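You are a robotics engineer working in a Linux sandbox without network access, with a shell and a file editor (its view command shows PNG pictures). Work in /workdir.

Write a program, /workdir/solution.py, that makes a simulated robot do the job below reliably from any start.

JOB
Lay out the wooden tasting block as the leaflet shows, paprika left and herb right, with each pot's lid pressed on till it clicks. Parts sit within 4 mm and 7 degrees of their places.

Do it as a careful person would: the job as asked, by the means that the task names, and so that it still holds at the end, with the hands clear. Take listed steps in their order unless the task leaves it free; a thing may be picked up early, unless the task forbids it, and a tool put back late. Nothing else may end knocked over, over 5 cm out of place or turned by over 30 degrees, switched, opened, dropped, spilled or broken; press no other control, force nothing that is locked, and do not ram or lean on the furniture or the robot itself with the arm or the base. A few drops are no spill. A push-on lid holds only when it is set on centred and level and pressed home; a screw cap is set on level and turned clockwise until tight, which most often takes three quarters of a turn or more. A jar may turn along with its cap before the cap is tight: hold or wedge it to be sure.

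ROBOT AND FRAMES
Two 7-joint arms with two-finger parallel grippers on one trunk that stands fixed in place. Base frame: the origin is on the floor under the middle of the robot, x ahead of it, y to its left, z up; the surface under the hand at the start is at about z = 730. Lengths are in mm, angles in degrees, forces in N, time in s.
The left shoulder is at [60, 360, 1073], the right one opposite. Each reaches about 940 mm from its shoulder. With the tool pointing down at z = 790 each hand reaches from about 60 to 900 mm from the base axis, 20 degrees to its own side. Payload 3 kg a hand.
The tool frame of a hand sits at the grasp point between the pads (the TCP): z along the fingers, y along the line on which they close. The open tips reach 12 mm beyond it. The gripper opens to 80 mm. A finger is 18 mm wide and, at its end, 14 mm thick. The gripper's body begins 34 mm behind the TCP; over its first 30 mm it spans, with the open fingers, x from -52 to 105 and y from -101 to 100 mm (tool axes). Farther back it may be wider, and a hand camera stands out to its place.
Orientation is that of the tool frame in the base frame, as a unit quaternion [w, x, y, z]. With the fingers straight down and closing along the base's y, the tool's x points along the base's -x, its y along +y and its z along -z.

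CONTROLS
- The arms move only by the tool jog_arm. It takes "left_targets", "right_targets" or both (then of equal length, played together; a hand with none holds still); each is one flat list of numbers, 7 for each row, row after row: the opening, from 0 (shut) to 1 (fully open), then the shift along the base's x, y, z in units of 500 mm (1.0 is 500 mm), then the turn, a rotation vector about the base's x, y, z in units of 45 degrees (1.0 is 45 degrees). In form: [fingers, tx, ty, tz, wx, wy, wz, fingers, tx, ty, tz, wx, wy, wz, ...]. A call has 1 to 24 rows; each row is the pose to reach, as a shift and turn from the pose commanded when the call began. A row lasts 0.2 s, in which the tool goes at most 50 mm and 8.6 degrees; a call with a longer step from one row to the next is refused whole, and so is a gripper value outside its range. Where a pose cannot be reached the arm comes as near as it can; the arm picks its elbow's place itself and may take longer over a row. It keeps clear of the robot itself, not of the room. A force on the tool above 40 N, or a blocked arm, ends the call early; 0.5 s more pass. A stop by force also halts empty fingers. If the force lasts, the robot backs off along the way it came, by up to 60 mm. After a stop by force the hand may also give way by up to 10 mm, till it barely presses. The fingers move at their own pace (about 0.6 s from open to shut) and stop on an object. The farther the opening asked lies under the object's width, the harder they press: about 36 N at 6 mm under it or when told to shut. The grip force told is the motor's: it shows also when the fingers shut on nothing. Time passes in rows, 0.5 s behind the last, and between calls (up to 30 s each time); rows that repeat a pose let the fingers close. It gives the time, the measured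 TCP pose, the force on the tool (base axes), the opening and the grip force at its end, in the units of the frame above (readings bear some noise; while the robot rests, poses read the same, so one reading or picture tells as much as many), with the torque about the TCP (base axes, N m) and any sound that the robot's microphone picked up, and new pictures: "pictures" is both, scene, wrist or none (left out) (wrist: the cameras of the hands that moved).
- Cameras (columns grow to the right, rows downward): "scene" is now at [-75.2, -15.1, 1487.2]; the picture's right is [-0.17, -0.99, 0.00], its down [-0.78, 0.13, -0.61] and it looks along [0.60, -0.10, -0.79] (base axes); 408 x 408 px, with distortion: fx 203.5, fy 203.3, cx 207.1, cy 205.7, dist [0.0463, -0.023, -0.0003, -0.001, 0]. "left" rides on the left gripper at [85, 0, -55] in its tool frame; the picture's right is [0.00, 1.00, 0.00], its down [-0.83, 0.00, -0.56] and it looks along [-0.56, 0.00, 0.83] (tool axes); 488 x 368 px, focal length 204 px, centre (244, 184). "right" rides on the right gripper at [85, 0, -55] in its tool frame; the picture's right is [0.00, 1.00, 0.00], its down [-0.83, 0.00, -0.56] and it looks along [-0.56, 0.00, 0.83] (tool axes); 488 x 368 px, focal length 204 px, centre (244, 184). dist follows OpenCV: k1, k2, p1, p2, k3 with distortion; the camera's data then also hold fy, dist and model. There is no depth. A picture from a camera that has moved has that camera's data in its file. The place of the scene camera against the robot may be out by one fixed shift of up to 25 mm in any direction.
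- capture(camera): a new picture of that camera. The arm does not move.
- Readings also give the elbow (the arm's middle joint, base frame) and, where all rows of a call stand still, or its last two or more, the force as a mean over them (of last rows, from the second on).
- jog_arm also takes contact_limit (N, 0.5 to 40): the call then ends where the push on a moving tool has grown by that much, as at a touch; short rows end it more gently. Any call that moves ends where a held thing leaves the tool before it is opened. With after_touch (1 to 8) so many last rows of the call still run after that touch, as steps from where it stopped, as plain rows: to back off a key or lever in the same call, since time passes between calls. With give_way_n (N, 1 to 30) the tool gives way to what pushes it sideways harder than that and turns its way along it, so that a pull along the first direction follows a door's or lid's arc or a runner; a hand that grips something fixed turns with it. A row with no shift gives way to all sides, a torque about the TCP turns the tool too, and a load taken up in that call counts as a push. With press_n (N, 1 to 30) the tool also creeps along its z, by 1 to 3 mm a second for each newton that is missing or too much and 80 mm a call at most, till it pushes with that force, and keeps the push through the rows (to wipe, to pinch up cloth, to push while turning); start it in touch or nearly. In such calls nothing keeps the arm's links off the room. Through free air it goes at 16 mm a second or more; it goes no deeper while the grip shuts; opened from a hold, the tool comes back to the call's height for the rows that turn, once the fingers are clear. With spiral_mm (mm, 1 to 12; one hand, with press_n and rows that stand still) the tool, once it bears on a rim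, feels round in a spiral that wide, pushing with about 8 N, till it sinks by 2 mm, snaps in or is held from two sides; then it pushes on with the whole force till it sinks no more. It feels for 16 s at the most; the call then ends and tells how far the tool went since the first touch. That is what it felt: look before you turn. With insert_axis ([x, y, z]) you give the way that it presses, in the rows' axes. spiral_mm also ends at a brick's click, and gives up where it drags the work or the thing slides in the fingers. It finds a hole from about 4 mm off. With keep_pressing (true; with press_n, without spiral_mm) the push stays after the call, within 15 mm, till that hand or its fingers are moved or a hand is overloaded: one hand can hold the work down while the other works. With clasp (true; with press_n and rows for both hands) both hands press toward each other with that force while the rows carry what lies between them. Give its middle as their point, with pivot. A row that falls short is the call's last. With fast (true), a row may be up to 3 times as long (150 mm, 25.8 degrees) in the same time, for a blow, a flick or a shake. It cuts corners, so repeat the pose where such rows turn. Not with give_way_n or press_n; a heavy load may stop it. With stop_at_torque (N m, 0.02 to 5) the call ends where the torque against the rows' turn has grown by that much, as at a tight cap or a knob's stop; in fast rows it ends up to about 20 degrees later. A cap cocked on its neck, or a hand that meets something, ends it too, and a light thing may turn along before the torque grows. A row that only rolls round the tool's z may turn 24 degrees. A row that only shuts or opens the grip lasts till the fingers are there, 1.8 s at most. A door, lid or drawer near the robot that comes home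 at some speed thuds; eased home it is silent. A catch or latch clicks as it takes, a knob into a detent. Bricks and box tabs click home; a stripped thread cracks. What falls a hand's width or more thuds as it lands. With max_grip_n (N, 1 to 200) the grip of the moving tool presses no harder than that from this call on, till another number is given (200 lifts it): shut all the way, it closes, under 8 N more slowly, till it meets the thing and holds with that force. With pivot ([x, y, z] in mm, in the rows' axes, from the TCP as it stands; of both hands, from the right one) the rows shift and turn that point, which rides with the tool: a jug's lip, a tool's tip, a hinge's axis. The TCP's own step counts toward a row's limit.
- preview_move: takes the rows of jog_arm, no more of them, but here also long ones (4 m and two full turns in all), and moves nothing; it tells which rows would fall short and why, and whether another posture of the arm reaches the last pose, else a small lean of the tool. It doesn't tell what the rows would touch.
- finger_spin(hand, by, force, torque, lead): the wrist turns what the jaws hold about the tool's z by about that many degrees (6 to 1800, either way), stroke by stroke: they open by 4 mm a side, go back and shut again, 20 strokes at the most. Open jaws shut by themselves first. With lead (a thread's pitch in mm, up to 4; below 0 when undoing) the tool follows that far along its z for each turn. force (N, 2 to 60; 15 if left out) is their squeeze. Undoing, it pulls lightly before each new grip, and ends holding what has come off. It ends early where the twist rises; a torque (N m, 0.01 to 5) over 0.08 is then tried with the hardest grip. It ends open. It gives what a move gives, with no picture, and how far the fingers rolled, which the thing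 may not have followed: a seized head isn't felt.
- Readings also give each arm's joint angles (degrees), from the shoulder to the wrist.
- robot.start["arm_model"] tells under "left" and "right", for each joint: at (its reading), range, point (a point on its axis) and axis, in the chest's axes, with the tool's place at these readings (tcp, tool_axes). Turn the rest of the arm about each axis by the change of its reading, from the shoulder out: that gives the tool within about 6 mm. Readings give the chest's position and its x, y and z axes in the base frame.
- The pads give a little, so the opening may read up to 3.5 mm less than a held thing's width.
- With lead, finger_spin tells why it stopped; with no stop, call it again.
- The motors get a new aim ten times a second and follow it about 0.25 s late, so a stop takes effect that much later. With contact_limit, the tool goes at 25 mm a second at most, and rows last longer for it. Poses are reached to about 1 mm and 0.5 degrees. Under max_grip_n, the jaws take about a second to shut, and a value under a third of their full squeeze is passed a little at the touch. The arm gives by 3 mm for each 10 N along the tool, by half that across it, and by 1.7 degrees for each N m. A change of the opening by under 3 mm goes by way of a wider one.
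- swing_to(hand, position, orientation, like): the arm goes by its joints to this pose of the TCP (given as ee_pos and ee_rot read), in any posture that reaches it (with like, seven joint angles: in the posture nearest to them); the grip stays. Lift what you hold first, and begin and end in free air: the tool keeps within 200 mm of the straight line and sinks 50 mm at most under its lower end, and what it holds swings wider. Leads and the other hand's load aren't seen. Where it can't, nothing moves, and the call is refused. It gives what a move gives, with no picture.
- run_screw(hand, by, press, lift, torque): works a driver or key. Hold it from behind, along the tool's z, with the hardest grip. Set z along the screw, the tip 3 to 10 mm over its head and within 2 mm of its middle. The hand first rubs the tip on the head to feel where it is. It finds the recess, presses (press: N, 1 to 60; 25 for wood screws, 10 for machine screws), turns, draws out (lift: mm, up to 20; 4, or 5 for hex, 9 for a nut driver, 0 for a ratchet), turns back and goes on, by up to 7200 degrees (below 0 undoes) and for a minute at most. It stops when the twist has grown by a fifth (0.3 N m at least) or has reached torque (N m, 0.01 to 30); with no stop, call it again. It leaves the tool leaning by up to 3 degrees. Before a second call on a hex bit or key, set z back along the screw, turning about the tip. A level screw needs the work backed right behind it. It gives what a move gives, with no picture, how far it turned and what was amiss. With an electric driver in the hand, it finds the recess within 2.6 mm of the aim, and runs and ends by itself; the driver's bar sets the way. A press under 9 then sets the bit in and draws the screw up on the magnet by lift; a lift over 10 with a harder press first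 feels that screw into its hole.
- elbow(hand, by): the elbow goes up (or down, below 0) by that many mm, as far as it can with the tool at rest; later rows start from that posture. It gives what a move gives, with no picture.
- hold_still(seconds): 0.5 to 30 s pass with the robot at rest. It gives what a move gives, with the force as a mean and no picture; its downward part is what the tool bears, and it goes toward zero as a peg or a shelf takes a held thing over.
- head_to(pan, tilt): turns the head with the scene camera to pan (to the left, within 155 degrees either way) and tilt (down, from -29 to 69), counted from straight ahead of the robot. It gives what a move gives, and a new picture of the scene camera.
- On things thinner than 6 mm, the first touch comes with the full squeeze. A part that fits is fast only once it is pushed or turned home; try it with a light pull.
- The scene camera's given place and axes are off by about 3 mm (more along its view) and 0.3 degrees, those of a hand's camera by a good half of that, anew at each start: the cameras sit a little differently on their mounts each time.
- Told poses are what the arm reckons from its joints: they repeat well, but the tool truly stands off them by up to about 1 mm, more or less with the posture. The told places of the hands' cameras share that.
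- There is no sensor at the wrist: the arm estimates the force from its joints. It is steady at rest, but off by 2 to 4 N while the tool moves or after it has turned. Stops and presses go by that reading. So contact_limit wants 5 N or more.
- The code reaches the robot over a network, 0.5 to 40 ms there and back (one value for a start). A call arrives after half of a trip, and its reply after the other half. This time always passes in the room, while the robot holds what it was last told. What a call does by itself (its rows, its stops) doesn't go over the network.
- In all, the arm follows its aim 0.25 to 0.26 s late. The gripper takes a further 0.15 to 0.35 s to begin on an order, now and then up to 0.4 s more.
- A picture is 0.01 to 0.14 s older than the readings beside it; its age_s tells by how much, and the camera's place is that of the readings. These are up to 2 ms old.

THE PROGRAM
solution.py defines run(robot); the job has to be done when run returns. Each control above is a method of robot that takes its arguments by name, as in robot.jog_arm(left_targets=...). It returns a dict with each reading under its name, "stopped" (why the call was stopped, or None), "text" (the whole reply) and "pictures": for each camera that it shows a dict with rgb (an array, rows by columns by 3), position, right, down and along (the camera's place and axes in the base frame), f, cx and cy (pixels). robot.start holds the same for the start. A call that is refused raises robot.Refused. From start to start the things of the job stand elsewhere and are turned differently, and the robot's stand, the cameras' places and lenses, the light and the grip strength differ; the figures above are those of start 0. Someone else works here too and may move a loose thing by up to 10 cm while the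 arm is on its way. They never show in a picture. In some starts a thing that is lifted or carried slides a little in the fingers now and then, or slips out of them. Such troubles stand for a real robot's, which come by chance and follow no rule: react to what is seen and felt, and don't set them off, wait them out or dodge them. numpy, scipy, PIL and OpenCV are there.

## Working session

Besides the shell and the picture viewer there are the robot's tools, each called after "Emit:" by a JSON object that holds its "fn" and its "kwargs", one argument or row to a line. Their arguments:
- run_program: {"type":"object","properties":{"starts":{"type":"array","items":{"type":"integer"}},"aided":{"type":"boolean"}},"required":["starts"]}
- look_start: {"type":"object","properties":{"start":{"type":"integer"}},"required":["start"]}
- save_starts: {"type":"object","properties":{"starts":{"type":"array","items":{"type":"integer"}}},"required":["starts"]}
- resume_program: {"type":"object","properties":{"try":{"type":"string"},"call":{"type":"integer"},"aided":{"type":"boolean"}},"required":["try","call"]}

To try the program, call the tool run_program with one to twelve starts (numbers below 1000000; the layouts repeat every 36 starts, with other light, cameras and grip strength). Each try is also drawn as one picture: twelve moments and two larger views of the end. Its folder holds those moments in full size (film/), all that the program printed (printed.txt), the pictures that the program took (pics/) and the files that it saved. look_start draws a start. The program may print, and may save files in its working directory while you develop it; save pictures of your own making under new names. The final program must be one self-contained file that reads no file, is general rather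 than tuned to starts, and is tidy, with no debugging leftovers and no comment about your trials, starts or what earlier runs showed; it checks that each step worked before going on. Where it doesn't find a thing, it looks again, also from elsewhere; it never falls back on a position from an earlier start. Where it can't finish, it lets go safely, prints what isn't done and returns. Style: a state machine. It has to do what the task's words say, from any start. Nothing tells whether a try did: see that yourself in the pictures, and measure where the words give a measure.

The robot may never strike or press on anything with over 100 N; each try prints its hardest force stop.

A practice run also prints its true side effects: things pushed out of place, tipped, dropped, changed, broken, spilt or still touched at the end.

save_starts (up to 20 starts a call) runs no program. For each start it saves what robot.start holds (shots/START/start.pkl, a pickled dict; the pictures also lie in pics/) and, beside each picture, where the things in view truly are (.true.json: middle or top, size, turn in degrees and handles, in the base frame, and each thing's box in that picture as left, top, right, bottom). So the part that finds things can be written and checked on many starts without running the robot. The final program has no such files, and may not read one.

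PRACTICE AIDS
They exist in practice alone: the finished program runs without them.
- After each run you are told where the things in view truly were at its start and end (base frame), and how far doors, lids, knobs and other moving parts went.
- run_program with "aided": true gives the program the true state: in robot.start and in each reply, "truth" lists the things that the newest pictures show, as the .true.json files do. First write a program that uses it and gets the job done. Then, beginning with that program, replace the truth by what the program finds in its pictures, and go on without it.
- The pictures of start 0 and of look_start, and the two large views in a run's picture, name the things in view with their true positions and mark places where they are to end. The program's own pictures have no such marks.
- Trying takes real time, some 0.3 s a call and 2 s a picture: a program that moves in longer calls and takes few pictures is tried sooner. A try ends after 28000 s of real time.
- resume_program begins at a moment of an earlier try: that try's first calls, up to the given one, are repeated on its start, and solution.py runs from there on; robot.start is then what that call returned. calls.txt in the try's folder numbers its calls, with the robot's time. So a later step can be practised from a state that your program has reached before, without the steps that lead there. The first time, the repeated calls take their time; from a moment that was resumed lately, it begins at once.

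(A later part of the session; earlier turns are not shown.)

```bash
cd /workdir; sed -n 901,1300p solution.py
```

```text
    def split(self, poses):
        middles = np.array(poses) @ self.middle
        return middles[:, :3, 3], Rotation.from_matrix(middles[:, :3, :3])

    def evolve(self, centres, turns, spread):
        """Keep the best poses and try others near them, ever nearer; gives the best one."""
        for step in np.geomspace(spread, 0.25, int(8 * np.log(4 * spread))):
            worth, _ = self.rate(centres, turns, max(2.5, min(6.0, 3 * step)))
            parents = np.repeat(np.argsort(-worth)[:max(6, int(8 * step))], 20)
            changes = self.random.normal(0, step, (len(parents), 6)) * self.random.random((len(parents), 6))
            changes[::20] = 0
            centres = centres[parents] + changes[:, :3]
            turns = Rotation.from_rotvec(3 * changes[:, 3:], degrees=True) * turns[parents]
        return nudge(np.r_[centres[0], turns[0].as_rotvec(degrees=True)]) @ inverse(self.middle)

    def search(self, area, likely):
        """Start from places in an area (low and high corner) at which all views show the tint, and try the best
        pose turned end for end and sideways too. One of the likely poses is preferred if it does nearly as well.
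        Gives the pose and how well it fits."""
        places = self.random.uniform([*area[0], TABLE_Z], [*area[1], TABLE_Z + 100], (1000, 500, 3))
        _, evidence, seen = zip(*self.readings(places))
        chances = (np.sum(evidence, 0) / (np.sum(seen, 0) + 1)).ravel()
        centres = np.repeat(places.reshape(-1, 3)[np.argsort(-chances)[:600]], 10, 0)
        turns = Rotation.from_quat(self.random.normal(size=(len(centres), 4)))
        middles, _, tinted = surface(self.kind, 4.0)
        rough = self.evolve(centres - turns.apply(self.random.choice(middles[tinted], len(centres))), turns, 8.0)
        variants = [rough @ self.middle @ turn("x" if self.kind == "cracker" else "y", angle) @ inverse(self.middle)
                    for angle in range(0, 360, 90)]
        poses = [self.evolve(*self.split([variant]), 4.0) for variant in variants] + likely
        worth, size = self.rate(*self.split(poses), 2.5)
        best = np.argmax(worth * np.where(np.arange(len(poses)) < len(variants), 0.8, 1.0))
        return poses[best], worth[best] / (size[best] + 0.005)


# ---------------------------------------------------------------------------------------------- the scene

def patch(width, length, z, spacing):
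    xs, ys = (np.linspace(-side / 2, side / 2, int(side / spacing) + 1) for side in (width, length))
    return np.stack(np.meshgrid(xs, ys, z), -1).reshape(-1, 3)


# Points at which a thing has its own tint, which is its flavour where no other is named.
SKIN = {"board": patch(680, 280, 0, 30), "block": patch(245, 135, 0, 15), "holder": patch(160, 65, 0, 10),
        "pot": patch(24, 24, HEIGHT["pot"], 4), "lid": np.vstack([cylinder_points(r, 10, 10) for r in (8, 15, 22)]),
        "cracker": np.vstack([patch(0, 48, 66, 2), *(patch(0, 52, z, 52) for z in range(36, 64, 4))]),
        "sign": POINTS["sign"][::2], "spoon": POINTS["spoon"][::2]}
TINT = {"board": "white", "block": "wood", "holder": "dark", "spoon": "wood"}
TABLE_AREA = (380.0, -650.0), (1000.0, 400.0)
MAY_LEAN = (6.0, 6.0, 6.0, 15.0, 15.0, 3.0)


@dataclass(eq=False)
class Thing:
    """A thing, with its pose in the frame of what carries it: another thing, a hand, or nothing.
    Misses are the tool's poses at which taking it failed."""
    kind: str
    flavour: str | None
    local: np.ndarray
    carrier: object = None
    lost: bool = False
    clicked: bool = False
    tumbled: bool = False
    misses: list = field(default_factory=list)

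    def __str__(self):
        return f"{self.flavour or ''} {self.kind}".strip()

    @property
    def pose(self):
        return self.local if self.carrier is None else self.carrier.pose @ self.local

    def set_pose(self, pose):
        self.local = pose if self.carrier is None else inverse(self.carrier.pose) @ pose

    def put_on(self, carrier, local):
        self.carrier, self.local = carrier, local

    def let_go(self):
        self.put_on(None, self.pose)
        self.lost = self.tumbled = True

    @property
    def held(self):
        return isinstance(self.carrier, Arm)

    @property
    def astray(self):
        """Whether this is a thin part that is neither seated nor held, or a round one that has toppled."""
        return self.carrier is None and (self.kind in THIN or lean_of(self.pose) > 30)

    @property
    def middle(self):
        return self.pose @ shift(z=HEIGHT.get(self.kind, 0.0) / 2)

    @property
    def tint(self):
        return TINT.get(self.kind, self.flavour)

    @property
    def looks(self):
        return LOOKS[self.kind, self.flavour]

    @property
    def solids(self):
        margin = 2.5 * (self.kind in THIN + ROUND)
        return [(self.pose, np.array(low) - margin, np.array(high) + margin) for low, high in BOXES[self.kind]]


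def solids_of(things):
    return [solid for thing in things for solid in thing.solids]


def area_around(pose, reach):
    return pose[:2, 3] - reach, pose[:2, 3] + reach


def spun_level(pose):
    """A pose, spun about its z axis by the least that makes its x axis level."""
    return pose @ turn("z", wrap(2 * np.degrees(np.arctan2(-pose[2, 0], pose[2, 1]))) / 2)


def likeliest(thing, pose):
    """Of the poses in which a part looks the same, the likeliest one. The top of a cracker or lid is its higher
    end or, where it lies flat, the end that is farther from where its foot was. A spoon lies on its bowl's flat."""
    if thing.kind in ("cracker", "lid"):
        ends, flat = (pose, pose @ overturned(thing.kind)), abs(pose[2, 2]) <= 0.45
        pose = min(ends, key=lambda end: np.linalg.norm((end - thing.pose)[:2, 3]) if flat else lean_of(end))
    if thing.kind in ROUND or thing.kind == "spoon" and lean_of(pose) > 50:
        return spun_level(pose)
    return min(pose, pose @ turn("z", 180), key=lambda front: angle_between(thing.pose, front))


class Scene:
    """What is known of the things on the table."""

    def __init__(self):
        self.things = []
        self.board = self.block = None

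    def all(self, kind):
        return [thing for thing in self.things if thing.kind == kind]

    def others(self, *left_out):
        return [thing for thing in self.things if not (thing.lost or thing.held or thing in left_out)]

    def solids(self, thing):
        """What may hide a thing."""
        below = [thing.carrier] if thing.kind == "lid" else []
        return solids_of(self.others(thing, *below))

    def obstacles(self, *left_out):
        return np.vstack([apply(thing.pose, POINTS[thing.kind]) for thing in self.others(*left_out)])

    @property
    def board_solid(self):
        return self.board.pose, *slab_box((*BOARD_SIZE, BOARD_Z - TABLE_Z))

    def ground(self, points, *left_out):
        """The height of the highest thing at each point, as seen from above."""
        heights = np.full(points.shape[:-1], TABLE_Z)
        for pose, low, high in [self.board_solid, *solids_of(self.others(*left_out))]:
            if lean_of(pose) < 20:
                x, y = np.moveaxis((points[..., :2] - pose[:2, 3]) @ pose[:2, :2], -1, 0)
                over = (low[0] < x) & (x < high[0]) & (low[1] < y) & (y < high[1])
                heights = np.maximum(heights, over * (pose[2, 3] + high[2]))
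        return heights

    def inside_board(self, pose):
        """How far a place lies inside the board's edge."""
        return (np.array(BOARD_SIZE) / 2 - np.abs(apply(inverse(self.board.pose), pose[:3, 3])[:2])).min()

    def share(self, thing, views, tint=None, reach=2.5):
        """The share of a thing that has its tint within reach, of all that is in sight and not before its like."""
        tint = tint or thing.tint
        if tint is None:
            return max(self.share(thing, views, flavour) for flavour in FLAVOURS)
        points, matches = apply(thing.pose, SKIN[thing.kind]), []
        alike = solids_of(other for other in self.others(thing)
                          if thing.kind in THIN and other.tint == tint and other.kind in THIN + ROUND)
        for view in views:
            seen = view.sees(points, self.solids(thing)) & view.sees(points + 90 * unit(points - view.eye), alike)
            matches += list(view.tint_gaps(points[seen], tint) < reach)
        return np.mean(matches) if len(matches) >= 10 else 0.0

    def try_at(self, thing, pose, views):
        """Fit a thing near a pose and leave it there; gives the fit, and the share of it that has the right tint."""
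        thing.set_pose(pose)
        solids = self.solids(thing)
        best = fit(thing.looks, pose, views, solids, MAY_LEAN if lean_of(pose) > 5 else ON_LEVEL)
        if thing.kind == "lid" and thing.carrier is None and best.support < 0.8:
            leaning = fit(thing.looks, best.pose, views, solids, MAY_LEAN, reaches=(8, 6, 4, 3, 2, 1.5, 1.5))
            best = leaning if leaning.support > best.support + 0.15 and leaning.pose[2, 3] > TABLE_Z - 3 else best
        thing.set_pose(best.pose)
        return best, self.share(thing, views) * (best.count >= 15)

    def measure(self, thing, views):
        """Refine the pose of a thing that should be about where it was; tells whether it is."""
        before = thing.pose
        least, least_last, most_doubt = (0.4, 0.4, 2.5) if thing.kind in ROUND else (0.45, 0.2, 1.0)
        for recent in (views, views[-1:])[:len(views)]:
            found, share = self.try_at(thing, before, recent)
            if share > 0.35 and found.support > least and found.last_support > least_last and found.doubt < most_doubt:
                return True
        thing.set_pose(before)
        return False

    def gapes(self, part, views):
        """Whether the opening in which a part should stand is dark and empty."""
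        height = DEPTH[part.carrier.kind] + 0.5
        rings = [apply(part.pose, cylinder_points(radius, height, height)) for radius in (1.5, 8)]
        shades = [np.divide(*(np.median(view.sample(view.project(ring)[None])) + 1 for ring in rings))
                  for view in views if view.sees(rings[0], self.solids(part)).all()]
        return bool(shades) and np.median(shades) < 0.18

    def confirm(self, thing, views):
        """Whether a thing is where it is thought to be. A thin part may lean a little in its opening.
        On the block, a spoon's tint alone does not tell."""
        if thing.kind == "spoon" and thing.carrier is self.block and self.gapes(thing, views):
            return False
        if thing.kind in THIN or thing.clicked:
            return self.share(thing, views, reach=4.5) > 0.35
        return self.measure(thing, views)

    def lean(self, cracker, views):
        """How far a cracker leans in its slot: the angle at which the edges of its top show most clearly."""
        angles, pivot = np.arange(-7.5, 8, 0.5), shift(z=DEPTH["block"] / 2)
        poses = [cracker.pose @ pivot @ turn("y", angle) @ inverse(pivot) for angle in angles]
        steps = [Sighting(cracker.looks, pose, views, (), 1).steps.max(1) for pose in poses]
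        clearness = [np.log(step.clip(0.7, 8) / 0.7).sum() / max(len(step), 1) for step in steps]
        return angles[np.argmax(gaussian_filter1d(clearness, 1) - 0.01 * np.abs(angles))]

    def stances(self, thing, pose):
        """The poses that a thing may have where it shows from above."""
        if thing.kind in ROUND:
            inside = self.inside_board(pose)
            return [pose] * int(inside > -30) + [shift(z=TABLE_Z - BOARD_Z) @ pose] * int(-130 < inside < -15)
        if thing.kind == "board":
            return [pose if pose[0, 1] > 0 else pose @ turn("z", 180)]
        return [pose, pose @ turn("z", 180)]

    def find(self, thing, views, area):
        """Look for a thing, with what it carries, anywhere in an area; tells whether it was found."""
        before, rated = thing.local, []
        load = [part for part in self.others() if part.carrier is thing]
        foot = {"block": BOARD_Z + BLOCK_SIZE[2], "holder": BOARD_Z + HOLDER_SIZE[2]}.get(thing.kind, BOARD_Z)
        taken = [other.pose for other in self.others(thing)
                 if other.kind in (thing.kind, *ROUND) and other.carrier is None]
        for pose in search(thing.looks, views, foot, area, 2 if thing.kind in ("board", "block") else 8):
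            if all(distance(pose, other) > 35 for other in taken):
                for stance in self.stances(thing, pose):
                    found, share = self.try_at(thing, stance, views)
                    agreement = found.support * share
                    if load and agreement > 0.2:
                        agreement *= np.sqrt(np.mean([self.share(part, views) for part in load]))
                    rated.append((agreement, thing.local))
        agreement, local = max(rated, key=lambda item: item[0], default=(0, None))
        thing.lost = agreement < {"board": 0.2, "lid": 0.55, "pot": 0.3}.get(thing.kind, 0.4)
        thing.local = before if thing.lost else local
        return not thing.lost

    def settle(self, thing, views):
        """Fit a round part level on the ground or, failing that, as it seems to lie; gives the fit's support."""
        pose = thing.pose
        x, y, _ = apply(pose, UP * HEIGHT[thing.kind])
        level = shift(x, y, self.ground(cylinder_points(15, 0, 0) + [x, y, 0], thing).max())
        support = self.try_at(thing, level, views)[0].support if thing.carrier is None and lean_of(pose) < 25 else 0.0
        return support if support > 0.7 else self.try_at(thing, pose, views)[0].support

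    def find_again(self, thing, views, places, area):
        """Look for a lost thing in an area; a part may be seated at one of some places, or lie anyhow.
        It is left at the best guess, and a round one is checked by its edges."""
        if thing.kind not in THIN + ROUND:
            return self.find(thing, views, area)
        table = shift(z=TABLE_Z), *slab_box((4000, 4000, 10))
        leaflet = self.board.pose @ LEAFLET[0], *LEAFLET[1:]
        solids = [table, leaflet, self.board_solid, *self.solids(thing)]
        alike = [leaflet, *solids_of(other for other in self.others(thing) if other.tint == thing.tint)]
        alike += [table] * (thing.tint == "wood")
        silhouettes = Silhouettes(thing.kind, thing.tint, views, solids, alike, lambda spots: self.ground(spots, thing))
        pose, quality = silhouettes.search(area, [place.pose for place in places])
        thing.put_on(None, likeliest(thing, pose))
        upright = lean_of(thing.pose) < 12
        seat = next((place for place in places if upright and distance(place.pose, thing.pose) < 5), None)
        if seat:
            thing.put_on(seat.carrier, seat.local)
        if thing.kind in ROUND:
            thing.lost = quality * self.settle(thing, views) < 0.2
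        else:
            thing.lost = not (self.confirm(thing, views) if seat else quality > 0.35)
        return not thing.lost

    def add(self, kind, flavour, views):
        """Look for one more thing of the set; a holder comes full, and its parts' tints tell their flavours."""
        thing = Thing(kind, flavour, np.eye(4))
        parts = [Thing(part, None, shift(x, y, -DEPTH[kind]), thing)
                 for part, openings in HOLDER_OPENINGS.items() for x, y, *_ in openings if kind == "holder"]
        self.things += [thing, *parts]
        self.find(thing, views, TABLE_AREA)
        for part in parts:
            if part.kind != "spoon" and not thing.lost:
                part.flavour = max(FLAVOURS, key=lambda tint: self.share(part, views, tint))
            part.lost = thing.lost or self.share(part, views) < 0.25
        return thing

    def find_block(self, views):
        self.things = []
        self.block = self.add("block", None, views)
        return not self.block.lost

    def take_stock(self, views):
        """Look for everything else; tells whether the set is complete."""
        self.things = [self.block]
        self.board = self.add("board", None, views)
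        for kind, flavours in (("holder", (None, None)), ("lid", FLAVOURS), ("pot", FLAVOURS)):
            for flavour in flavours:
                self.add(kind, flavour, views)
        found = Counter((thing.kind, thing.flavour) for thing in self.others())
        return not self.board.lost and all(
            found[kind, flavour] == (3 if kind == "cracker" else 1)
            for kind, flavour in STEPS if kind != "spoon") and found["spoon", None] == 2


# ---------------------------------------------------------------------------------------------- planning

# Per kind: the height of the grasp point over the foot, and the part's width between the pads there.
GRASP_HEIGHT = {"cracker": 59.0, "sign": 56.0, "spoon": 60.0, "pot": 33.0, "lid": 13.5}
GRASP_WIDTH = {"cracker": 3.2, "sign": 4.0, "spoon": 8.0, "pot": 44.0, "lid": 50.5}
# The yaws at which the fingers close on a part's faces; a round part has one on every side.
FACE_YAWS = {"cracker": (90, 270), "sign": (0, 180), "spoon": (0, 180), **dict.fromkeys(ROUND, range(0, 360, 15))}
# Where a part can be pinched as it lies: the point, the part's axis along which the fingers close, the width.
PINCHES = {
    "cracker": [((0, y, z), 0, 3.2) for y in (-18, 0, 18) for z in (10, 18, 33, 49, 57)]
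    + [((0, 0, z), 1, 54.0) for z in (12, 18, 33, 49, 55)] + [((0, y, 33.5), 2, 67.0) for y in (-13, 0, 13)],
    "sign": [((0, 0, z), axis, width) for z in (11, 18, 25) for axis, width in ((0, 14.0), (1, 4.0))]
    + [((x, 0, 52), 1, 4.0) for x in (-13, 0, 13)] + [((0, 0, 52), 0, 42.0), ((0, 0, 32), 2, 64.0)],
    "spoon": [((0, 0, z), 0, 8.0) for z in (12, 20, 30, 44)] + [((0, 0, 69), 0, 20.0)],
    "pot": [((0, 0, 8), 0, 44.0)],
    "lid": [],
}
MEETING_POINT = (520.0, 0.0, 970.0)


@dataclass(eq=False)
class Place:
    """Where a part is to stand, in the frame of the thing that takes it (the board, to set it down a while)."""
    kind: str
    flavour: str | None
    carrier: Thing
    local: np.ndarray

    @property
    def pose(self):
        return self.carrier.pose @ self.local

    @property
    def depth(self):
        return DEPTH.get(self.carrier.kind, 0.0)

    def takes(self, part):
        return part.kind == self.kind and (part.flavour == self.flavour or None in (part.flavour, self.flavour))


def leaflet_places(scene):
    """The places of all parts, in the leaflet's order."""
    places = []
    for kind, flavour in STEPS:
        if kind == "lid":
            pot = next(pot for pot in scene.all("pot") if pot.flavour == flavour)
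            places.append(Place(kind, flavour, pot, shift(z=HEIGHT["pot"] - DEPTH["pot"])))
        else:
            side = -1 if flavour == "paprika" else 1
            places += [Place(kind, flavour, scene.block, shift(side * x, y, -DEPTH["block"]))
                       for x, y, *_ in BLOCK_OPENINGS[kind]]
    return places


@dataclass
class Grasp:
    """The tool's pose in a part's frame, the part's width between the pads, and what the grasp's oddness costs.
    The fingers come wider open by room, and may stop short by slack. Only a plain grasp can put a part in."""
    pose: np.ndarray
    width: float
    cost: float
    plain: bool = True
    room: float = 0.0
    slack: float = 3.5

    @property
    def open_to_take(self):
        return min(80.0, self.width + min(14.0, 3 * self.width) + self.room)

    @property
    def open_to_leave(self):
        return self.width + min(8.0, 2 * self.width)


@dataclass
class Transfer:
    """One hand takes a part to a place, and spins it on the way. Putting it in has failed so many times."""
    cost: float
```

```bash
cd /workdir; sed -n 1301,1700p solution.py
```

```text
    arm: Arm = None
    part: Thing = None
    place: Place = None
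    grasp: Grasp = None
    spin: float = 0.0
    failures: int = 0

    @property
    def take(self):
        return self.part.pose @ self.grasp.pose

    @property
    def put(self):
        return self.place.pose @ turn("z", self.spin) @ self.grasp.pose

    @property
    def holding(self):
        return max(1.0, self.grasp.width - 5) < self.arm.opening < 1.04 * self.grasp.width + 0.7

    @property
    def may_face_back(self):
        return self.part.kind == "spoon" and self.part.tumbled and self.grasp.plain


def lifted(pose, height):
    """A tool's pose, moved up in the plane of its pads."""
    return shift(*height * unit(UP - pose[2, 1] * pose[:3, 1])) @ pose


def tips_below(tilt):
    """How far the fingertips of a tilted hand reach below its grasp point."""
    return 12 * np.cos(np.radians(tilt)) + 9.5 * abs(np.sin(np.radians(tilt)))


def plain_grasps(kind):
    """Ways to hold an upright part, the plainest first."""
    found, height, width = [], GRASP_HEIGHT[kind], GRASP_WIDTH[kind]
    if kind in ROUND:
        for tilt in (0, 8, -8, 16, -16, 24, -24, 32, -32, 40, -40, 46, -46, 52, -52):
            tips = tips_below(tilt) - tips_below(0) if kind == "lid" else 0.0
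            offsets = [(0, 0), (4, 0)] + [(0, 6)] * (abs(tilt) > 30)
            offsets += [(4, 6), (5, 9)] * (kind == "pot" and abs(tilt) > 35)
            for up, back in offsets:
                pose = tool_pose((-back * np.sign(tilt), 0, height + tips + up), 0, tilt)
                found.append(Grasp(pose, width, abs(tilt) + 2 * up + 1.5 * back))
    else:
        asides = {"cracker": (0, 12, -12), "sign": (0, 9, -9), "spoon": (0,)}[kind]
        tilts = 0, 8, -8, 16, -16, 23, -23, 30, -30, 36, -36
        for yaw, tilt, up, aside in product(FACE_YAWS[kind], tilts, (0, 4, 8), asides):
            pose = turn("z", yaw) @ tool_pose((aside, 0, height + up), 0, tilt)
            found.append(Grasp(pose, width, abs(tilt) + 1.5 * up + abs(aside)))
    return sorted(found, key=lambda grasp: grasp.cost)


def takeover_grasps(kind):
    """Ways to take a part from the other hand: by its top, or a thin one by its side or foot, to pass it back."""
    side = 18 * (kind == "cracker")
    tops = [(abs(tilt) + 2 * up, (0, 0, GRASP_HEIGHT[kind] + up), tilt)
            for tilt in (0, 16, -16, 30, -30) for up in (0, 5)]
    others = [(90, (-side, 0, 13), 90), (100, (0, 0, 8), 180), (110, (-side, 0, 10), 125), (120, (side, 0, 10), -125),
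              (130, (-side, 0, 33), 90), (160, (-side, 0, 56), 90), (170, (side, 0, 56), -90)]
    return [Grasp(turn("z", yaw) @ tool_pose(point, 0, tilt), GRASP_WIDTH[kind], cost, abs(tilt) < 90, room=16)
            for cost, point, tilt in tops + others * (kind in THIN) for yaw in FACE_YAWS[kind]]


GRASPS = {kind: plain_grasps(kind) for kind in THIN + ROUND}
TAKEOVERS = {kind: takeover_grasps(kind) for kind in THIN + ROUND}


def pose_cost(arm, pose, opening, obstacles):
    """What it costs to bring the tool down to a pose; infinity where it would not get there untouched."""
    if arm.kinematics.spare_reach(pose) < 3:
        return np.inf
    fingers, body = gripper_gaps(pose, opening, obstacles, BOARD_Z)
    if fingers < 2 or body < 4:
        return np.inf
    strain = arm.kinematics.strain(pose)
    if strain < np.inf and lean_of(pose) < 155:
        body = min(body, arm.kinematics.wrist_gap(pose, obstacles))
    return np.inf if body < 4 else max(0.0, 4 - fingers) * 2 + max(0.0, 14 - body) * 1.5 + strain


def best_spin(arm, grasp, pose, spins, opening, obstacles):
    """The cheapest of some spins (None for any) that make no difference to a part at a pose, and its cost."""
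    ahead = np.degrees(np.arctan2(*(pose[:2, 3] - arm.kinematics.shoulder[:2])[::-1]))
    stride = 5 if lean_of(grasp.pose) < 145 else 15
    spins = spins or [(0.0, ahead - tool_angles(pose @ grasp.pose)[0] + spin) for spin in range(0, 360, stride)]
    best = np.inf, None
    options = [(extra + 0.02 * abs(wrap(tool_angles(pose @ turn("z", spin) @ grasp.pose)[0] - ahead)), spin)
               for extra, spin in spins]
    for extra, spin in sorted(options):
        if extra < best[0]:
            cost = extra + pose_cost(arm, pose @ turn("z", spin) @ grasp.pose, opening, obstacles)
            if cost < best[0]:
                best = cost, spin
    return best


def near(points, pose):
    return points[np.linalg.norm(points[:, :2] - pose[:2, 3], axis=1) < 330]


def spins_to_take(part):
    """A round part may be taken from any side, but a leaning one only near its two level sides."""
    if part.kind in THIN:
        return [(0.0, 0)]
    downhill = np.degrees(np.arctan2(part.pose[2, 1], part.pose[2, 0]))
    spins = [(abs(aside) / 2, downhill + side + aside) for side in (0, 180) for aside in (0, 10, -10, 20, -20)]
    return None if lean_of(part.pose) < 8 else spins


def spins_to_leave(place):
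    return None if place.kind in ROUND or not place.depth else [(0.0, 0)] + [(40.0, 180)] * (place.kind == "cracker")


def plan_direct(arms, part, place, obstacles, limit=np.inf):
    """The cheapest way to take a part to a place in one go; one without an arm if none is under the limit."""
    at_start, at_goal = near(obstacles, part.pose), near(obstacles, place.pose)
    best = Transfer(limit)
    for grasp, arm in product(GRASPS[part.kind], arms):
        cost = grasp.cost + 3 * arm.parked
        if cost < best.cost:
            taking, first = best_spin(arm, grasp, part.pose, spins_to_take(part), grasp.open_to_take, at_start)
            if cost + taking < best.cost:
                leaving, last = best_spin(arm, grasp, place.pose, spins_to_leave(place), grasp.open_to_leave, at_goal)
                if cost + taking + leaving < best.cost:
                    spun = replace(grasp, pose=turn("z", first) @ grasp.pose)
                    best = Transfer(cost + taking + leaving, arm, part, place, spun, last - first)
    return best


def plan_onward(transfers, places, obstacles):
    """The way to the first of some places that a part reaches with the hand and grasp of any of some transfers."""
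    for place, transfer in product(places, transfers):
        cost, spin = best_spin(transfer.arm, transfer.grasp, place.pose, spins_to_leave(place),
                               transfer.grasp.open_to_leave, near(obstacles, place.pose))
        if cost < np.inf:
            return replace(transfer, cost=cost, place=place, spin=spin)
    return None


def pinches(part):
    """Ways to pinch a part from above as it lies, each with the pose to which the tool must be free to go.
    From there it feels its way on, so that the tips find the surface under a flat part."""
    for point, axis, width in PINCHES[part.kind]:
        closing = part.pose[:3, axis]
        level = width > 5 and abs(closing[2]) < min(0.75, 10 / width)
        yaw, bank = np.degrees([np.arctan2(-closing[0], closing[1]), 0.0 if level else np.arcsin(closing[2])])
        for side, tilt, short, room in product((1, -1), (0, 14, -14, 28, -28, 42, -42), (0, 5, 9, 13, 17), (8, 0)):
            if abs(bank) < 50:
                tool = tool_pose(apply(part.pose, point), yaw + 90 * (1 - side), tilt, side * bank)
                cost = 0.6 * abs(tilt) + 0.5 * abs(bank) + short - room
                grasp = inverse(part.pose) @ tool @ shift(z=-min(short, 4))
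                yield Grasp(grasp, width, cost, False, room, max(short, 4)), tool @ shift(z=-short)


def takeovers(kind, grasp):
    """The grasps with which the other hand keeps clear of one that holds a part; on a round one they cross."""
    hand = apply(grasp.pose, gripper_points(grasp.open_to_leave))
    for other in TAKEOVERS[kind]:
        _, parallel, alongside = (other.pose[:3, :3] * grasp.pose[:3, :3]).sum(0)
        if alongside < 0.5 and (kind in THIN or abs(parallel) < 0.14):
            if min(gripper_gaps(other.pose, other.open_to_take, hand)) > 6:
                yield other


def plan_pinch(arms, part, place, obstacles, limit):
    """The cheapest way to pick a part up as it lies, for the other hand to take it over."""
    obstacles, own, best = near(obstacles, part.pose), apply(part.pose, POINTS[part.kind]), Transfer(limit)
    for grasp, free in sorted(pinches(part), key=lambda item: item[0].cost):
        if grasp.cost + 60 >= best.cost:
            break
        path = (lifted(part.pose @ grasp.pose, height) for height in (0, 12, 24, 36))
        if (all(min(gripper_gaps(pose, grasp.open_to_take, own)) > 2.5 for pose in path)
                and gripper_gaps(free, grasp.width, obstacles)[0] > 0.5):
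            missed = sum(distance(free, miss) < 25 and angle_between(free, miss) < 10 for miss in part.misses)
            for arm in arms:
                cost = grasp.cost + 60 + 30 * missed + pose_cost(arm, free, grasp.open_to_take, obstacles)
                following = next(takeovers(part.kind, grasp), None) if cost < best.cost else None
                if following and cost + following.cost / 2 < best.cost:
                    best = Transfer(cost + following.cost / 2, arm, part, place, grasp)
    return best


def meeting_pose(*transfers):
    """A pose of a part in free air at which two hands, each from its own side, hold it with ease."""
    turns = Rotation.from_quat(np.random.default_rng(0).normal(size=(6000, 4))).as_matrix()
    awkwardness = 0.0
    for transfer in transfers:
        tools, easy = turns @ transfer.grasp.pose[:3, :3], [0.25, 0.8 * transfer.arm.kinematics.inward, -0.55]
        awkwardness += (np.abs(tools[:, 2, 1]) > 0.8) - tools[:, :, 2] @ easy
    for rotation in turns[np.argsort(awkwardness)[:200]]:
        pose = shift(*MEETING_POINT)
        pose[:3, :3] = rotation
        if all(transfer.arm.kinematics.strain(pose @ transfer.grasp.pose @ shift(z=-back)) < 5
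               for transfer in transfers for back in (0, 90)):
            return pose
    raise Setback("the hands cannot meet")


def plan_takeover(transfer, arm, places, obstacles):
    """How another hand takes a part over: so that it can put it in one of some places, or else can pass it back."""
    options = [replace(transfer, arm=arm, grasp=grasp) for grasp in takeovers(transfer.part.kind, transfer.grasp)]
    return (plan_onward([option for option in options if option.grasp.plain], places, obstacles)
            or next((option for option in options if not option.grasp.plain), None))


def resting_places(scene, arms, part):
    """Free spots for a part on the board and just before it, first those that both hands reach best."""
    obstacles = scene.obstacles(part)
    spots = [shift(x, y) for x, y, _ in patch(BOARD_SIZE[0] - 80, BOARD_SIZE[1] - 70, 0, 35)]
    spots += [shift(x, -BOARD_SIZE[1] / 2 - 50, TABLE_Z - BOARD_Z) for x in np.linspace(-280, 280, 9)]
    places = [Place(part.kind, part.flavour, scene.board, spot) for spot in spots]
    places = [place for place in places if np.linalg.norm(obstacles[:, :2] - place.pose[:2, 3], axis=1).min() > 42]
    return sorted(places, key=lambda place: -min(arm.kinematics.spare_reach(tool_pose(place.pose[:3, 3]))
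                                                 for arm in arms))


def easiest(arms, frames, position, yaws):
    """An arm, and its poses at a position in each of some frames, at the one of some yaws that it takes most easily."""
    ways = [(arm, [frame @ tool_pose(position, yaw) for frame in frames]) for arm, yaw in product(arms, yaws)]
    return min(ways, key=lambda way: sum(map(way[0].kinematics.strain, way[1])) + 3 * way[0].parked)


def surroundings(scene, part):
    """All other things, and the ground around a part."""
    floor = patch(170, 170, 0, 4) + part.middle[:3, 3]
    return np.vstack([scene.obstacles(part), np.c_[floor[:, :2], scene.ground(floor, part)]])


def plan_drag(scene, arms, part):
    """An arm, the pose at which its fingertips rest on a part, and the way along which the part gains most room:
    from walls beside it, and from tall things that the hand would meet."""
    obstacles = near(surroundings(scene, part), part.pose)
    own = apply(part.pose, np.vstack([box_points(*box) for box in BOXES[part.kind]]))
    x, y, _ = part.middle[:3, 3]
    top = own[np.linalg.norm(own[:, :2] - [x, y], axis=1) < 10, 2].max()
    walls, tall = (obstacles[obstacles[:, 2] > height] for height in (own[:, 2].min() + 5, top + 25))
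    low, high = np.array(BOXES[part.kind], float).transpose(1, 0, 2)
    ways = {bearing: 36 * turn("z", bearing)[:3, 0] for bearing in range(0, 360, 30)}

    def room(way):
        gaps = (box_gaps(apply(inverse(part.pose), walls - share * way), low, high).min() for share in (0.3, 0.6, 1))
        return sum(gaps) + 2 * np.linalg.norm(tall[:, :2] - way[:2] - [x, y], axis=1).min(initial=140)

    roomiest = sorted(ways, key=lambda bearing: -room(ways[bearing]))[:4]
    for tilt, bearing, ahead in product((0, -15, 15, -30, 30), roomiest, (0, 0.17)):
        for side, arm in product((0, 180, 90, 270), sorted(arms, key=lambda arm: arm.parked)):
            start = tool_pose([x, y, top + tips_below(tilt)] + ahead * ways[bearing], bearing + side, tilt)
            if all(pose_cost(arm, pose, 4, obstacles) < np.inf for pose in (start, shift(*ways[bearing]) @ start)):
                return arm, start, ways[bearing]
    return None


def plan(scene, arms, part, place):
    """The next transfer that brings a part to its place: straight there, or by way of a rest or the other hand."""
    obstacles = surroundings(scene, part) if part.astray else scene.obstacles(part)
    upright = lean_of(part.pose) < (50 if part.kind in THIN else 8)
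    best = plan_direct(arms, part, place, obstacles) if upright else Transfer(np.inf)
    if part.astray:
        pinch = plan_pinch(arms, part, place, obstacles, best.cost)
        best = pinch if pinch.arm else best
    if part.kind in ROUND and best.cost > 45:
        for rest in resting_places(scene, arms, part)[:16]:
            onward = plan_direct(arms, Thing(part.kind, part.flavour, rest.pose), place, obstacles, best.cost - 25)
            if onward.arm:
                first = plan_direct(arms, part, rest, obstacles, 2 * (best.cost - 25 - onward.cost))
                if first.arm:
                    best = replace(first, cost=first.cost / 2 + 25 + onward.cost)
    return best


# ---------------------------------------------------------------------------------------------- the job

class State(Enum):
    WAKE = auto()
    SURVEY = auto()
    CALIBRATE = auto()
    TAKE_STOCK = auto()
    CHOOSE = auto()
    SEEK = auto()
    DRAG = auto()
    APPROACH = auto()
    GRASP = auto()
    CHECK_BOWL = auto()
    CARRY = auto()
    INSERT = auto()
    PRESS_LID = auto()
    DIVERT = auto()
    OFFER = auto()
    TAKE_OVER = auto()
    WITHDRAW = auto()
    RELEASE = auto()
    SET_DOWN = auto()
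    INSPECT = auto()
    SIGHT = auto()
    STRAIGHTEN = auto()
    RECOVER = auto()
    FINISH = auto()
    DONE = auto()


# Rounds of views over the whole table: the hand, and its place and yaw.
SURVEYS = [[("left", (620, 140, 1000), 0), ("right", (620, -130, 1000), 0), ("right", (620, -380, 1000), 0)],
           [("left", (580, 230, 980), -25), ("left", (620, 0, 980), 0), ("right", (620, -250, 980), 0),
            ("right", (580, -470, 980), 25)],
           [("left", (520, 150, 1040), 10), ("left", (660, 60, 960), -30), ("right", (660, -260, 960), 30),
            ("right", (520, -350, 1040), -10)]]
# Offsets at which a part is tried over its opening, one after the other.
OFFSETS = [(0, 0), (3.5, 3.5), (0, 0), (0, 1.6), (0, -1.6), (1.4, 0), (-1.4, 0),
           (0, 3.2), (0, -3.2), (2.8, 0), (-2.8, 0)]
MOST_TRIES, MOST_SEARCHES, MOST_DRAGS, MOST_SETBACKS = 12, 3, 3, 20


class Job:
    """The state machine. Each state is a method that takes one step, checks it and gives the next state."""

    def __init__(self, robot):
        self.body = Body(robot)
        self.arms = list(self.body.arms.values())
        self.scene = Scene()
        self.views, self.places, self.seats, self.leaning = [], [], [], []
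        self.transfer = self.partner = self.stuck = None
        self.visits, self.searches, self.drags, self.tries = Counter(), Counter(), Counter(), Counter()

    def run(self):
        state = State.WAKE
        while state is not State.DONE:
            self.visits[state] += 1
            try:
                state = getattr(self, state.name.lower())()
            except Setback as setback:
                print(f"{state.name}: {setback}")
                state = State.RECOVER if self.visits[State.RECOVER] < MOST_SETBACKS + 5 else State.DONE
        self.report()

    # ------------------------------------------------------------------------------------------ looking

    def use(self, arm):
        """Only one arm is over the table at a time."""
        for other in self.arms:
            if other is not arm and not other.parked:
                other.travel(other.parking)

    def look(self, arm):
        picture = self.body.call("capture", camera=arm.name)["pictures"][arm.name]
        low, high, fingers = gripper_boxes(arm.opening)
        solids = [(arm.pose, a - 1, b + 1) for a, b in zip(low[:fingers + 1], high[:fingers + 1])]
        return View(picture, arm, solids + (self.held.solids if self.held else []))

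    def look_from(self, stations):
        views = []
        for arm, pose in stations:
            self.use(arm)
            arm.travel(pose)
            views.append(self.look(arm))
        return views

    def look_around(self, thing, arm=None):
        """Three views of a thing, from the hand that holds a part, or else from the nearer one."""
        target = thing.middle
        nearer = max(self.arms, key=lambda arm: arm.kinematics.spare_reach(tool_pose(target[:3, 3])) - 60 * arm.parked)
        arm = self.held.carrier if self.held else arm or nearer
        return self.look_from([(arm, pose) for pose in arm.vantages(target)])

    def look_over_table(self, round_number):
        stations = [(self.body.arms[name], tool_pose(position, yaw, -15))
                    for name, position, yaw in SURVEYS[round_number % len(SURVEYS)]]
        return self.look_from([(arm, pose) for arm, pose in stations if not self.held or arm is self.held.carrier])

    # ------------------------------------------------------------------------------------------ what is where

    @property
    def held(self):
        return next((thing for thing in self.scene.things if thing.held), None)

    def occupant(self, place):
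        return next((part for part in self.scene.others() if part.kind == place.kind
                     and part.carrier is place.carrier and distance(part.pose, place.pose) < 4), None)

    def is_done(self, place):
        part = self.occupant(place)
        return part is not None and (part.kind != "lid" or part.clicked)

    def spare_parts(self, place):
        placed = [self.occupant(other) for other in self.places if self.is_done(other)]
        return [part for part in self.scene.others(*placed) if place.takes(part) and self.tries[part] < MOST_TRIES]

    def vacancies(self, part):
        """The empty places that take a part: those of the leaflet, and the holders' seats."""
        return [place for place in self.places + self.seats if place.takes(part) and not self.occupant(place)]

    def missing(self):
        return [thing for thing in self.scene.things if thing.lost and self.searches[thing] < MOST_SEARCHES]

    # ------------------------------------------------------------------------------------------ getting ready

    def wake(self):
        for arm in self.arms:
            arm.set_opening(80.0)
```

```bash
cd /workdir; sed -n 1701,2080p solution.py
```

```text
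            arm.unfold()
            arm.travel(arm.parking)
        return State.SURVEY

    def survey(self):
        if self.visits[State.SURVEY] > 2 * len(SURVEYS):
            return State.FINISH
        self.views = self.look_over_table(self.visits[State.SURVEY] - 1)
        return State.CALIBRATE if self.scene.find_block(self.views) else State.SURVEY

    def calibrate(self):
        """Find how each hand's camera sits on its mount, from the block's edges seen from three sides.
        The left arm is then made to agree with the right one on where the block is."""
        block = self.scene.block
        for arm in reversed(self.arms):
            views = self.look_around(block, arm)
            found = fit(block.looks, block.pose, views, (), ON_LEVEL + MOUNT_PLAY, reaches=(6, 4, 3, 1.5, 1.5))
            if found.support < 0.6:
                return State.SURVEY
            if arm.name == "right":
                block.set_pose(found.pose)
            bias = shift(*(block.pose - found.pose)[:3, 3])
            arm.correct(bias, found.mount)
            self.views = [view.remounted(found.mount, bias) if view.arm is arm else view for view in self.views]
        return State.TAKE_STOCK

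    def take_stock(self):
        if not self.scene.take_stock(self.views):
            return State.SURVEY
        self.places = leaflet_places(self.scene)
        self.seats = [Place(part.kind, None, part.carrier, part.local) for part in self.scene.things if part.carrier]
        return State.CHOOSE

    # ------------------------------------------------------------------------------------------ one part

    def choose(self):
        """Plan for the leaflet's first place that is still open, with a part that is astray if there is one."""
        if self.missing():
            return State.SEEK
        for place in self.places:
            ready = place.carrier.carrier is not None if place.kind == "lid" else True
            if ready and not (self.is_done(place) or place.carrier.lost or self.tries[place] >= MOST_TRIES):
                parts = self.spare_parts(place)
                plans = [transfer for part in parts if (transfer := plan(self.scene, self.arms, part, place)).arm]
                if plans:
                    self.transfer = min(plans, key=lambda transfer: (not transfer.part.astray, transfer.cost))
                    self.tries[self.transfer.part] += 2
                    return State.APPROACH
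                if parts and self.drags[parts[0]] < MOST_DRAGS:
                    self.stuck = parts[0]
                    return State.DRAG
        return State.INSPECT

    def draw_along(self, arm, start, way):
        """Press the fingertips lightly on something, and draw it along some way."""
        self.use(arm)
        arm.set_opening(4.0)
        arm.travel(arm.above(start))
        arm.go(shift(z=8) @ start, 12)
        arm.touch(start, 6, step=1.0)
        arm.line(shift(*way) @ arm.aim, 1.5, press_n=5)
        arm.go(shift(z=8) @ arm.aim, 2.5)

    def drag(self):
        """A part that cannot be taken is looked at again; a fallen one or a lid is first drawn into the open."""
        part = self.stuck
        hemmed_in = part.astray or part.kind == "lid" and part.carrier is None and self.drags[part]
        stroke = plan_drag(self.scene, self.arms, part) if hemmed_in else None
        self.drags[part] += 1
        part.lost = True
        if stroke:
            arm, start, way = stroke
            self.draw_along(arm, start, way)
            part.set_pose(shift(*way) @ part.pose)
        return State.SEEK

    def seek(self):
        """Look for a lost thing near where it was, then all over the table, then from close by where it seems to be.
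        Near views outweigh far ones, so the second search of the table does without them."""
        thing = self.missing()[0]
        vacancies = self.vacancies(thing)
        earlier = self.views[:3] if self.searches[thing] and thing.kind in THIN + ROUND else []
        self.views = self.look_around(thing)
        if not self.scene.find_again(thing, self.views, vacancies, area_around(thing.pose, 170)):
            far = self.look_over_table(self.searches[thing])
            self.views = earlier + self.views + far
            self.scene.find_again(thing, far if self.searches[thing] == 1 else self.views, vacancies, TABLE_AREA)
        if thing.astray or thing.lost:
            self.scene.find_again(thing, self.look_around(thing), vacancies, area_around(thing.middle, 70))
        again = thing.lost or self.visits[State.SEEK] > MOST_SETBACKS
        self.searches[thing] = self.searches[thing] + 1 if again else 0
        return State.SEEK if self.missing() else State.DIVERT if self.held else State.CHOOSE

    def watch(self, arm, goal, height, things):
        """Come down to a height over a goal, measuring some things on the way; tells whether they kept still."""
        poses, views = [thing.pose for thing in things], []
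        arm.travel(arm.above(goal()))
        for lower in (False, True):
            if lower:
                arm.go(shift(z=height) @ goal(), 15)
            views.append(self.look(arm))
            for thing, pose in zip(things, poses):
                thing.lost = not self.scene.measure(thing, views)
                turned = thing.kind not in ROUND and angle_between(thing.pose, pose) > 3
                if thing.lost or turned or distance(thing.pose, pose) > 6:
                    return False
        return True

    def approach(self):
        arm, part = self.transfer.arm, self.transfer.part
        self.use(arm)
        arm.set_opening(self.transfer.grasp.open_to_take)
        anchors = [] if part.astray else [part.carrier if part.kind in THIN else part]
        return State.GRASP if self.watch(arm, lambda: lifted(self.transfer.take, 30), 15, anchors) else State.CHOOSE

    def close_on(self, transfer):
        """Feel the way to a part and close the fingers on it, gently where they meet its edges."""
        arm, part, grasp = transfer.arm, transfer.part, transfer.grasp
        arm.line(transfer.take, 4 if grasp.plain else 2, contact_limit=8)
        if distance(arm.pose, transfer.take) > grasp.slack:
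            raise Setback(f"the fingers did not get round the {part}")
        arm.ease_off()
        if not grasp.plain:
            transfer.grasp = replace(grasp, pose=inverse(part.pose) @ arm.pose)
        arm.set_opening(0.0, max_grip_n=15 if grasp.width > GRASP_WIDTH[part.kind] else 200)
        if not transfer.holding:
            raise Setback(f"the fingers did not close on the {part}")
        part.put_on(arm, inverse(transfer.grasp.pose))

    def grasp(self):
        """A cracker that was missed in its slot may lean there, so its top is then sought to either side in turn."""
        arm, part, take = self.transfer.arm, self.transfer.part, self.transfer.take
        aside = (0, 5.5, -5.5)[len(part.misses) % 3] if part.kind == "cracker" and not part.astray else 0
        part.lost = True
        arm.go(lifted(take, 30) @ shift(y=aside), 8)
        if aside:
            arm.line(lifted(take, 5) @ shift(y=aside), 4, contact_limit=8)
        self.close_on(self.transfer)
        part.lost = False
        arm.go(lifted(arm.aim, 25), 8)
        arm.rise(arm.TRAVEL_Z)
        if self.transfer.may_face_back:
            return State.CHECK_BOWL
        return State.CARRY if self.transfer.grasp.plain else State.OFFER

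    def check_hold(self):
        if not self.transfer.holding:
            raise Setback(f"the {self.transfer.part} slipped out")

    def rethink(self, change, plain=False):
        """A part that has tumbled may lie in the hand turned otherwise than it seemed: take it to be so."""
        part, grasp = self.transfer.part, self.transfer.grasp
        if part.tumbled:
            self.transfer.grasp = replace(grasp, pose=change @ grasp.pose, plain=plain)
            part.put_on(self.transfer.arm, inverse(self.transfer.grasp.pose))

    def check_bowl(self):
        """Tell which way the spoon in the hand faces, from its bowl's outline before three backgrounds."""
        arm, spoon, match = self.transfer.arm, self.transfer.part, 0.0
        for pose in arm.vantages(self.scene.block.pose):
            arm.travel(pose)
            view = self.look(arm)
            match += bowl_match(view, spoon.pose) - bowl_match(view, spoon.pose @ turn("z", 180))
        if match < 0:
            self.rethink(turn("z", 180), plain=True)
        return State.DIVERT

    def carry(self):
        arm, place = self.transfer.arm, self.transfer.place
        targets = {"pot": [self.scene.block], "board": []}.get(place.carrier.kind, [place.carrier])
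        steady = self.watch(arm, lambda: self.transfer.put, place.depth + 24, targets)
        self.check_hold()
        if not steady:
            return State.SEEK if self.missing() else State.DIVERT
        return State.PRESS_LID if place.carrier.kind == "pot" else State.INSERT

    def insert(self):
        """Lower the part till it bears. It may have slid down in the fingers, so where it bears early, it is
        tried a little to the side as well: it is in when it goes much deeper than it does on the rim."""
        arm, place = self.transfer.arm, self.transfer.place
        lift, rim = place.depth + 24, 0.0
        for number, offset in enumerate(OFFSETS):
            put = place.pose @ shift(*offset) @ inverse(place.pose) @ self.transfer.put
            arm.go(shift(z=lift) @ put, 6)
            left = arm.touch(put, 8)
            if left < max(9, rim - 11) or not place.depth:
                return State.RELEASE
            rim = max(rim, left)
            lift = rim + 5 + (place.depth if number == 0 else 0)
            arm.go(shift(z=lift) @ put, 5)
        self.transfer.failures += 1
        if place.kind == "spoon":
            self.rethink(overturned("spoon"))
        raise Setback(f"the {self.transfer.part} did not go in")

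    def press_lid(self):
        """Set the lid on, let it find the rim if it sits high, and press harder and harder till it clicks."""
        arm, put, place, clicks = self.transfer.arm, self.transfer.put, self.transfer.place, self.body.clicks
        arm.go(shift(z=place.depth + 14) @ put, 6)
        left = arm.touch(put, 8)
        if left < -4.5 and self.body.clicks == clicks:
            place.carrier.lost = True
            raise Setback(f"the {place.carrier} is not there")
        if left > 3 and self.body.clicks == clicks:
            arm.jog([arm.aim] * 2, press_n=18, spiral_mm=4, insert_axis=[0, 0, -1])
        for force in (16, 22, 30):
            if self.body.clicks == clicks:
                arm.touch(arm.pose, force, step=1.0)
        if self.body.clicks == clicks:
            self.transfer.failures += 1
            self.rethink(overturned("lid"))
            raise Setback(f"the {self.transfer.part} did not click")
        self.transfer.part.clicked = True
        return State.RELEASE

    def destinations(self):
        """Where the part in hand may go: to its place, else to a holder's seat."""
        places = [self.transfer.place] + [seat for seat in self.vacancies(self.held) if seat in self.seats]
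        return [place for place in places if self.tries[place] < MOST_TRIES and not place.carrier.lost]

    def divert(self):
        """Plan anew with a part in the hand. One that will not go in, held like this, needs a new grasp."""
        self.check_hold()
        self.tries[self.transfer.place] += 1 + self.transfer.failures
        if self.transfer.failures > 1:
            return State.SET_DOWN
        if not self.transfer.grasp.plain:
            return State.OFFER
        transfer = plan_onward([self.transfer], self.destinations(), self.scene.obstacles())
        if transfer is None:
            return State.OFFER if self.held.kind in THIN else State.SET_DOWN
        self.transfer = transfer
        return State.CARRY

    def offer(self):
        """A part that cannot be put in as it is held is held up for the other hand."""
        arm = self.transfer.arm
        other = next(other for other in self.arms if other is not arm)
        taking = plan_takeover(self.transfer, other, self.destinations(), self.scene.obstacles())
        if taking is None or self.tries[self.transfer.place] >= MOST_TRIES:
            return State.SET_DOWN
        arm.travel(meeting_pose(self.transfer, taking) @ self.transfer.grasp.pose)
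        self.check_hold()
        other.set_opening(taking.grasp.open_to_take)
        other.travel(taking.take @ shift(z=-90))
        self.partner = taking
        return State.TAKE_OVER

    def take_over(self):
        self.partner.arm.go(self.partner.take @ shift(z=-35), 10)
        try:
            self.close_on(self.partner)
        except Setback:
            if self.partner.part.kind == "spoon":
                self.rethink(turn("z", 90))
            raise
        self.transfer, self.partner = self.partner, self.transfer
        return State.WITHDRAW

    def withdraw(self):
        """Of the two hands that met, the one that is not to keep the part opens and leaves."""
        leaving, self.partner = self.partner, None
        leaving.arm.set_opening(leaving.grasp.open_to_take, max_grip_n=200)
        leaving.arm.go(leaving.arm.aim @ shift(z=-90), 10)
        self.use(self.transfer.arm)
        return State.CHECK_BOWL if self.transfer.may_face_back else State.DIVERT

    def release(self):
        arm, part, place = self.transfer.arm, self.transfer.part, self.transfer.place
        arm.set_opening(self.transfer.grasp.open_to_leave)
        part.put_on(*((place.carrier, place.local) if place.depth else (None, place.pose)))
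        arm.go(shift(z=45) @ arm.aim, 10)
        views = [self.look(arm)]
        if place.depth:
            self.scene.measure(place.carrier.carrier or place.carrier, views)
        part.lost = not self.scene.confirm(part, views)
        arm.rise(arm.TRAVEL_Z)
        return State.CHOOSE

    def set_down(self):
        """Lay a part that cannot be put in on a free spot, to be found there and picked up anew."""
        arm, part, grasp = self.transfer.arm, self.transfer.part, self.transfer.grasp
        hanging = replace(self.transfer, grasp=grasp if grasp.plain else replace(grasp, pose=tool_pose((0, 0, 13))))
        rest = plan_onward([hanging], resting_places(self.scene, [arm], part), self.scene.obstacles())
        if rest is None:
            return State.FINISH
        arm.travel(arm.above(rest.put))
        arm.go(shift(z=75) @ rest.put, 10)
        arm.touch(rest.put, 8, step=4)
        arm.set_opening(grasp.open_to_take, max_grip_n=200)
        part.let_go()
        arm.go(shift(z=45) @ arm.aim, 10)
        return State.CHOOSE

    # ------------------------------------------------------------------------------------------ ending

    def recover(self):
        """After a setback: take the hand out of the way, and carry on from what it holds."""
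        if not self.places:
            return State.WAKE if self.visits[State.RECOVER] < 4 else State.FINISH
        if self.partner:
            return State.WITHDRAW
        if self.held and not self.transfer.holding:
            self.held.let_go()
        elif self.transfer and not self.held:
            self.transfer.part.misses.append(self.transfer.take)
        for arm in self.arms:
            if not self.held and arm.asked_opening == 0:
                arm.set_opening(self.transfer.grasp.open_to_take, max_grip_n=200)
            if arm.aim[2, 3] < arm.TRAVEL_Z - 30:
                arm.go(lifted(arm.aim, 30), 10)
            arm.rise(arm.TRAVEL_Z, 10)
        if self.visits[State.RECOVER] > MOST_SETBACKS:
            return State.FINISH
        return State.DIVERT if self.held else State.CHOOSE

    def inspect(self):
        """Look the block over from three sides; whatever is not in its place is sought and put there."""
        if self.visits[State.INSPECT] > 3:
            return State.FINISH
        block = self.scene.block
        views = self.look_around(block)
        block.lost = not self.scene.measure(block, views)
        parts = [part for part in map(self.occupant, self.places) if part and not block.lost]
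        for part in parts:
            covered = any(other.carrier is part for other in parts)
            part.lost = not (covered or self.scene.confirm(part, views))
        return State.CHOOSE if self.missing() else State.SIGHT

    def sight(self):
        """A jolt may have tipped a cracker against the side of its slot: look along the slots for such ones."""
        block, self.leaning = self.scene.block, []
        for flavour in FLAVOURS:
            crackers = [part for part in self.scene.others()
                        if (part.kind, part.flavour) == ("cracker", flavour) and part.carrier is block]
            arm, poses = easiest(self.arms, [part.pose for part in crackers], (0, 0, 165), (90, -90))
            views = self.look_from([(arm, pose) for pose in poses])
            if views and self.scene.measure(block, views):
                self.leaning += [(part, lean) for part in crackers if abs(lean := self.scene.lean(part, views)) > 4]
        return State.STRAIGHTEN if self.leaning and self.visits[State.SIGHT] < 5 else State.FINISH

    def straighten(self):
        """Draw a leaning cracker upright by its top."""
        cracker, lean = self.leaning.pop()
        sway = HEIGHT["cracker"] * np.tan(np.radians(lean))
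        arm, (top,) = easiest(self.arms, [cracker.pose], (0.8 * sway, 0, HEIGHT["cracker"] + 12), (0, 180))
        self.draw_along(arm, top, -sway * cracker.pose[:3, 0])
        return State.STRAIGHTEN if self.leaning else State.SIGHT

    def finish(self):
        """Set down what is still in a hand, and take both hands away."""
        part = self.held
        if part:
            arm = part.carrier
            for _ in range(4):
                if arm.line(shift(z=-65) @ arm.aim, 4, contact_limit=8)["stopped"]:
                    break
            arm.set_opening(self.transfer.grasp.open_to_leave)
            part.let_go()
        for arm in self.arms:
            if not arm.parked:
                arm.travel(arm.parking)
        return State.DONE

    def report(self):
        undone = Counter(f"{place.flavour} {place.kind}" for place in self.places if not self.is_done(place))
        undone.update(f"{part} set upright" for part, _ in self.leaning)
        if not self.places:
            print("Not done: the set was not found complete, so nothing was laid out.")
        elif undone:
            print("Not done:", ", ".join(f"{count} x {name}" for name, count in undone.items()))
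        else:
            print("Done: every part is in its place, and both lids clicked.")


def run(robot):
    Job(robot).run()
```

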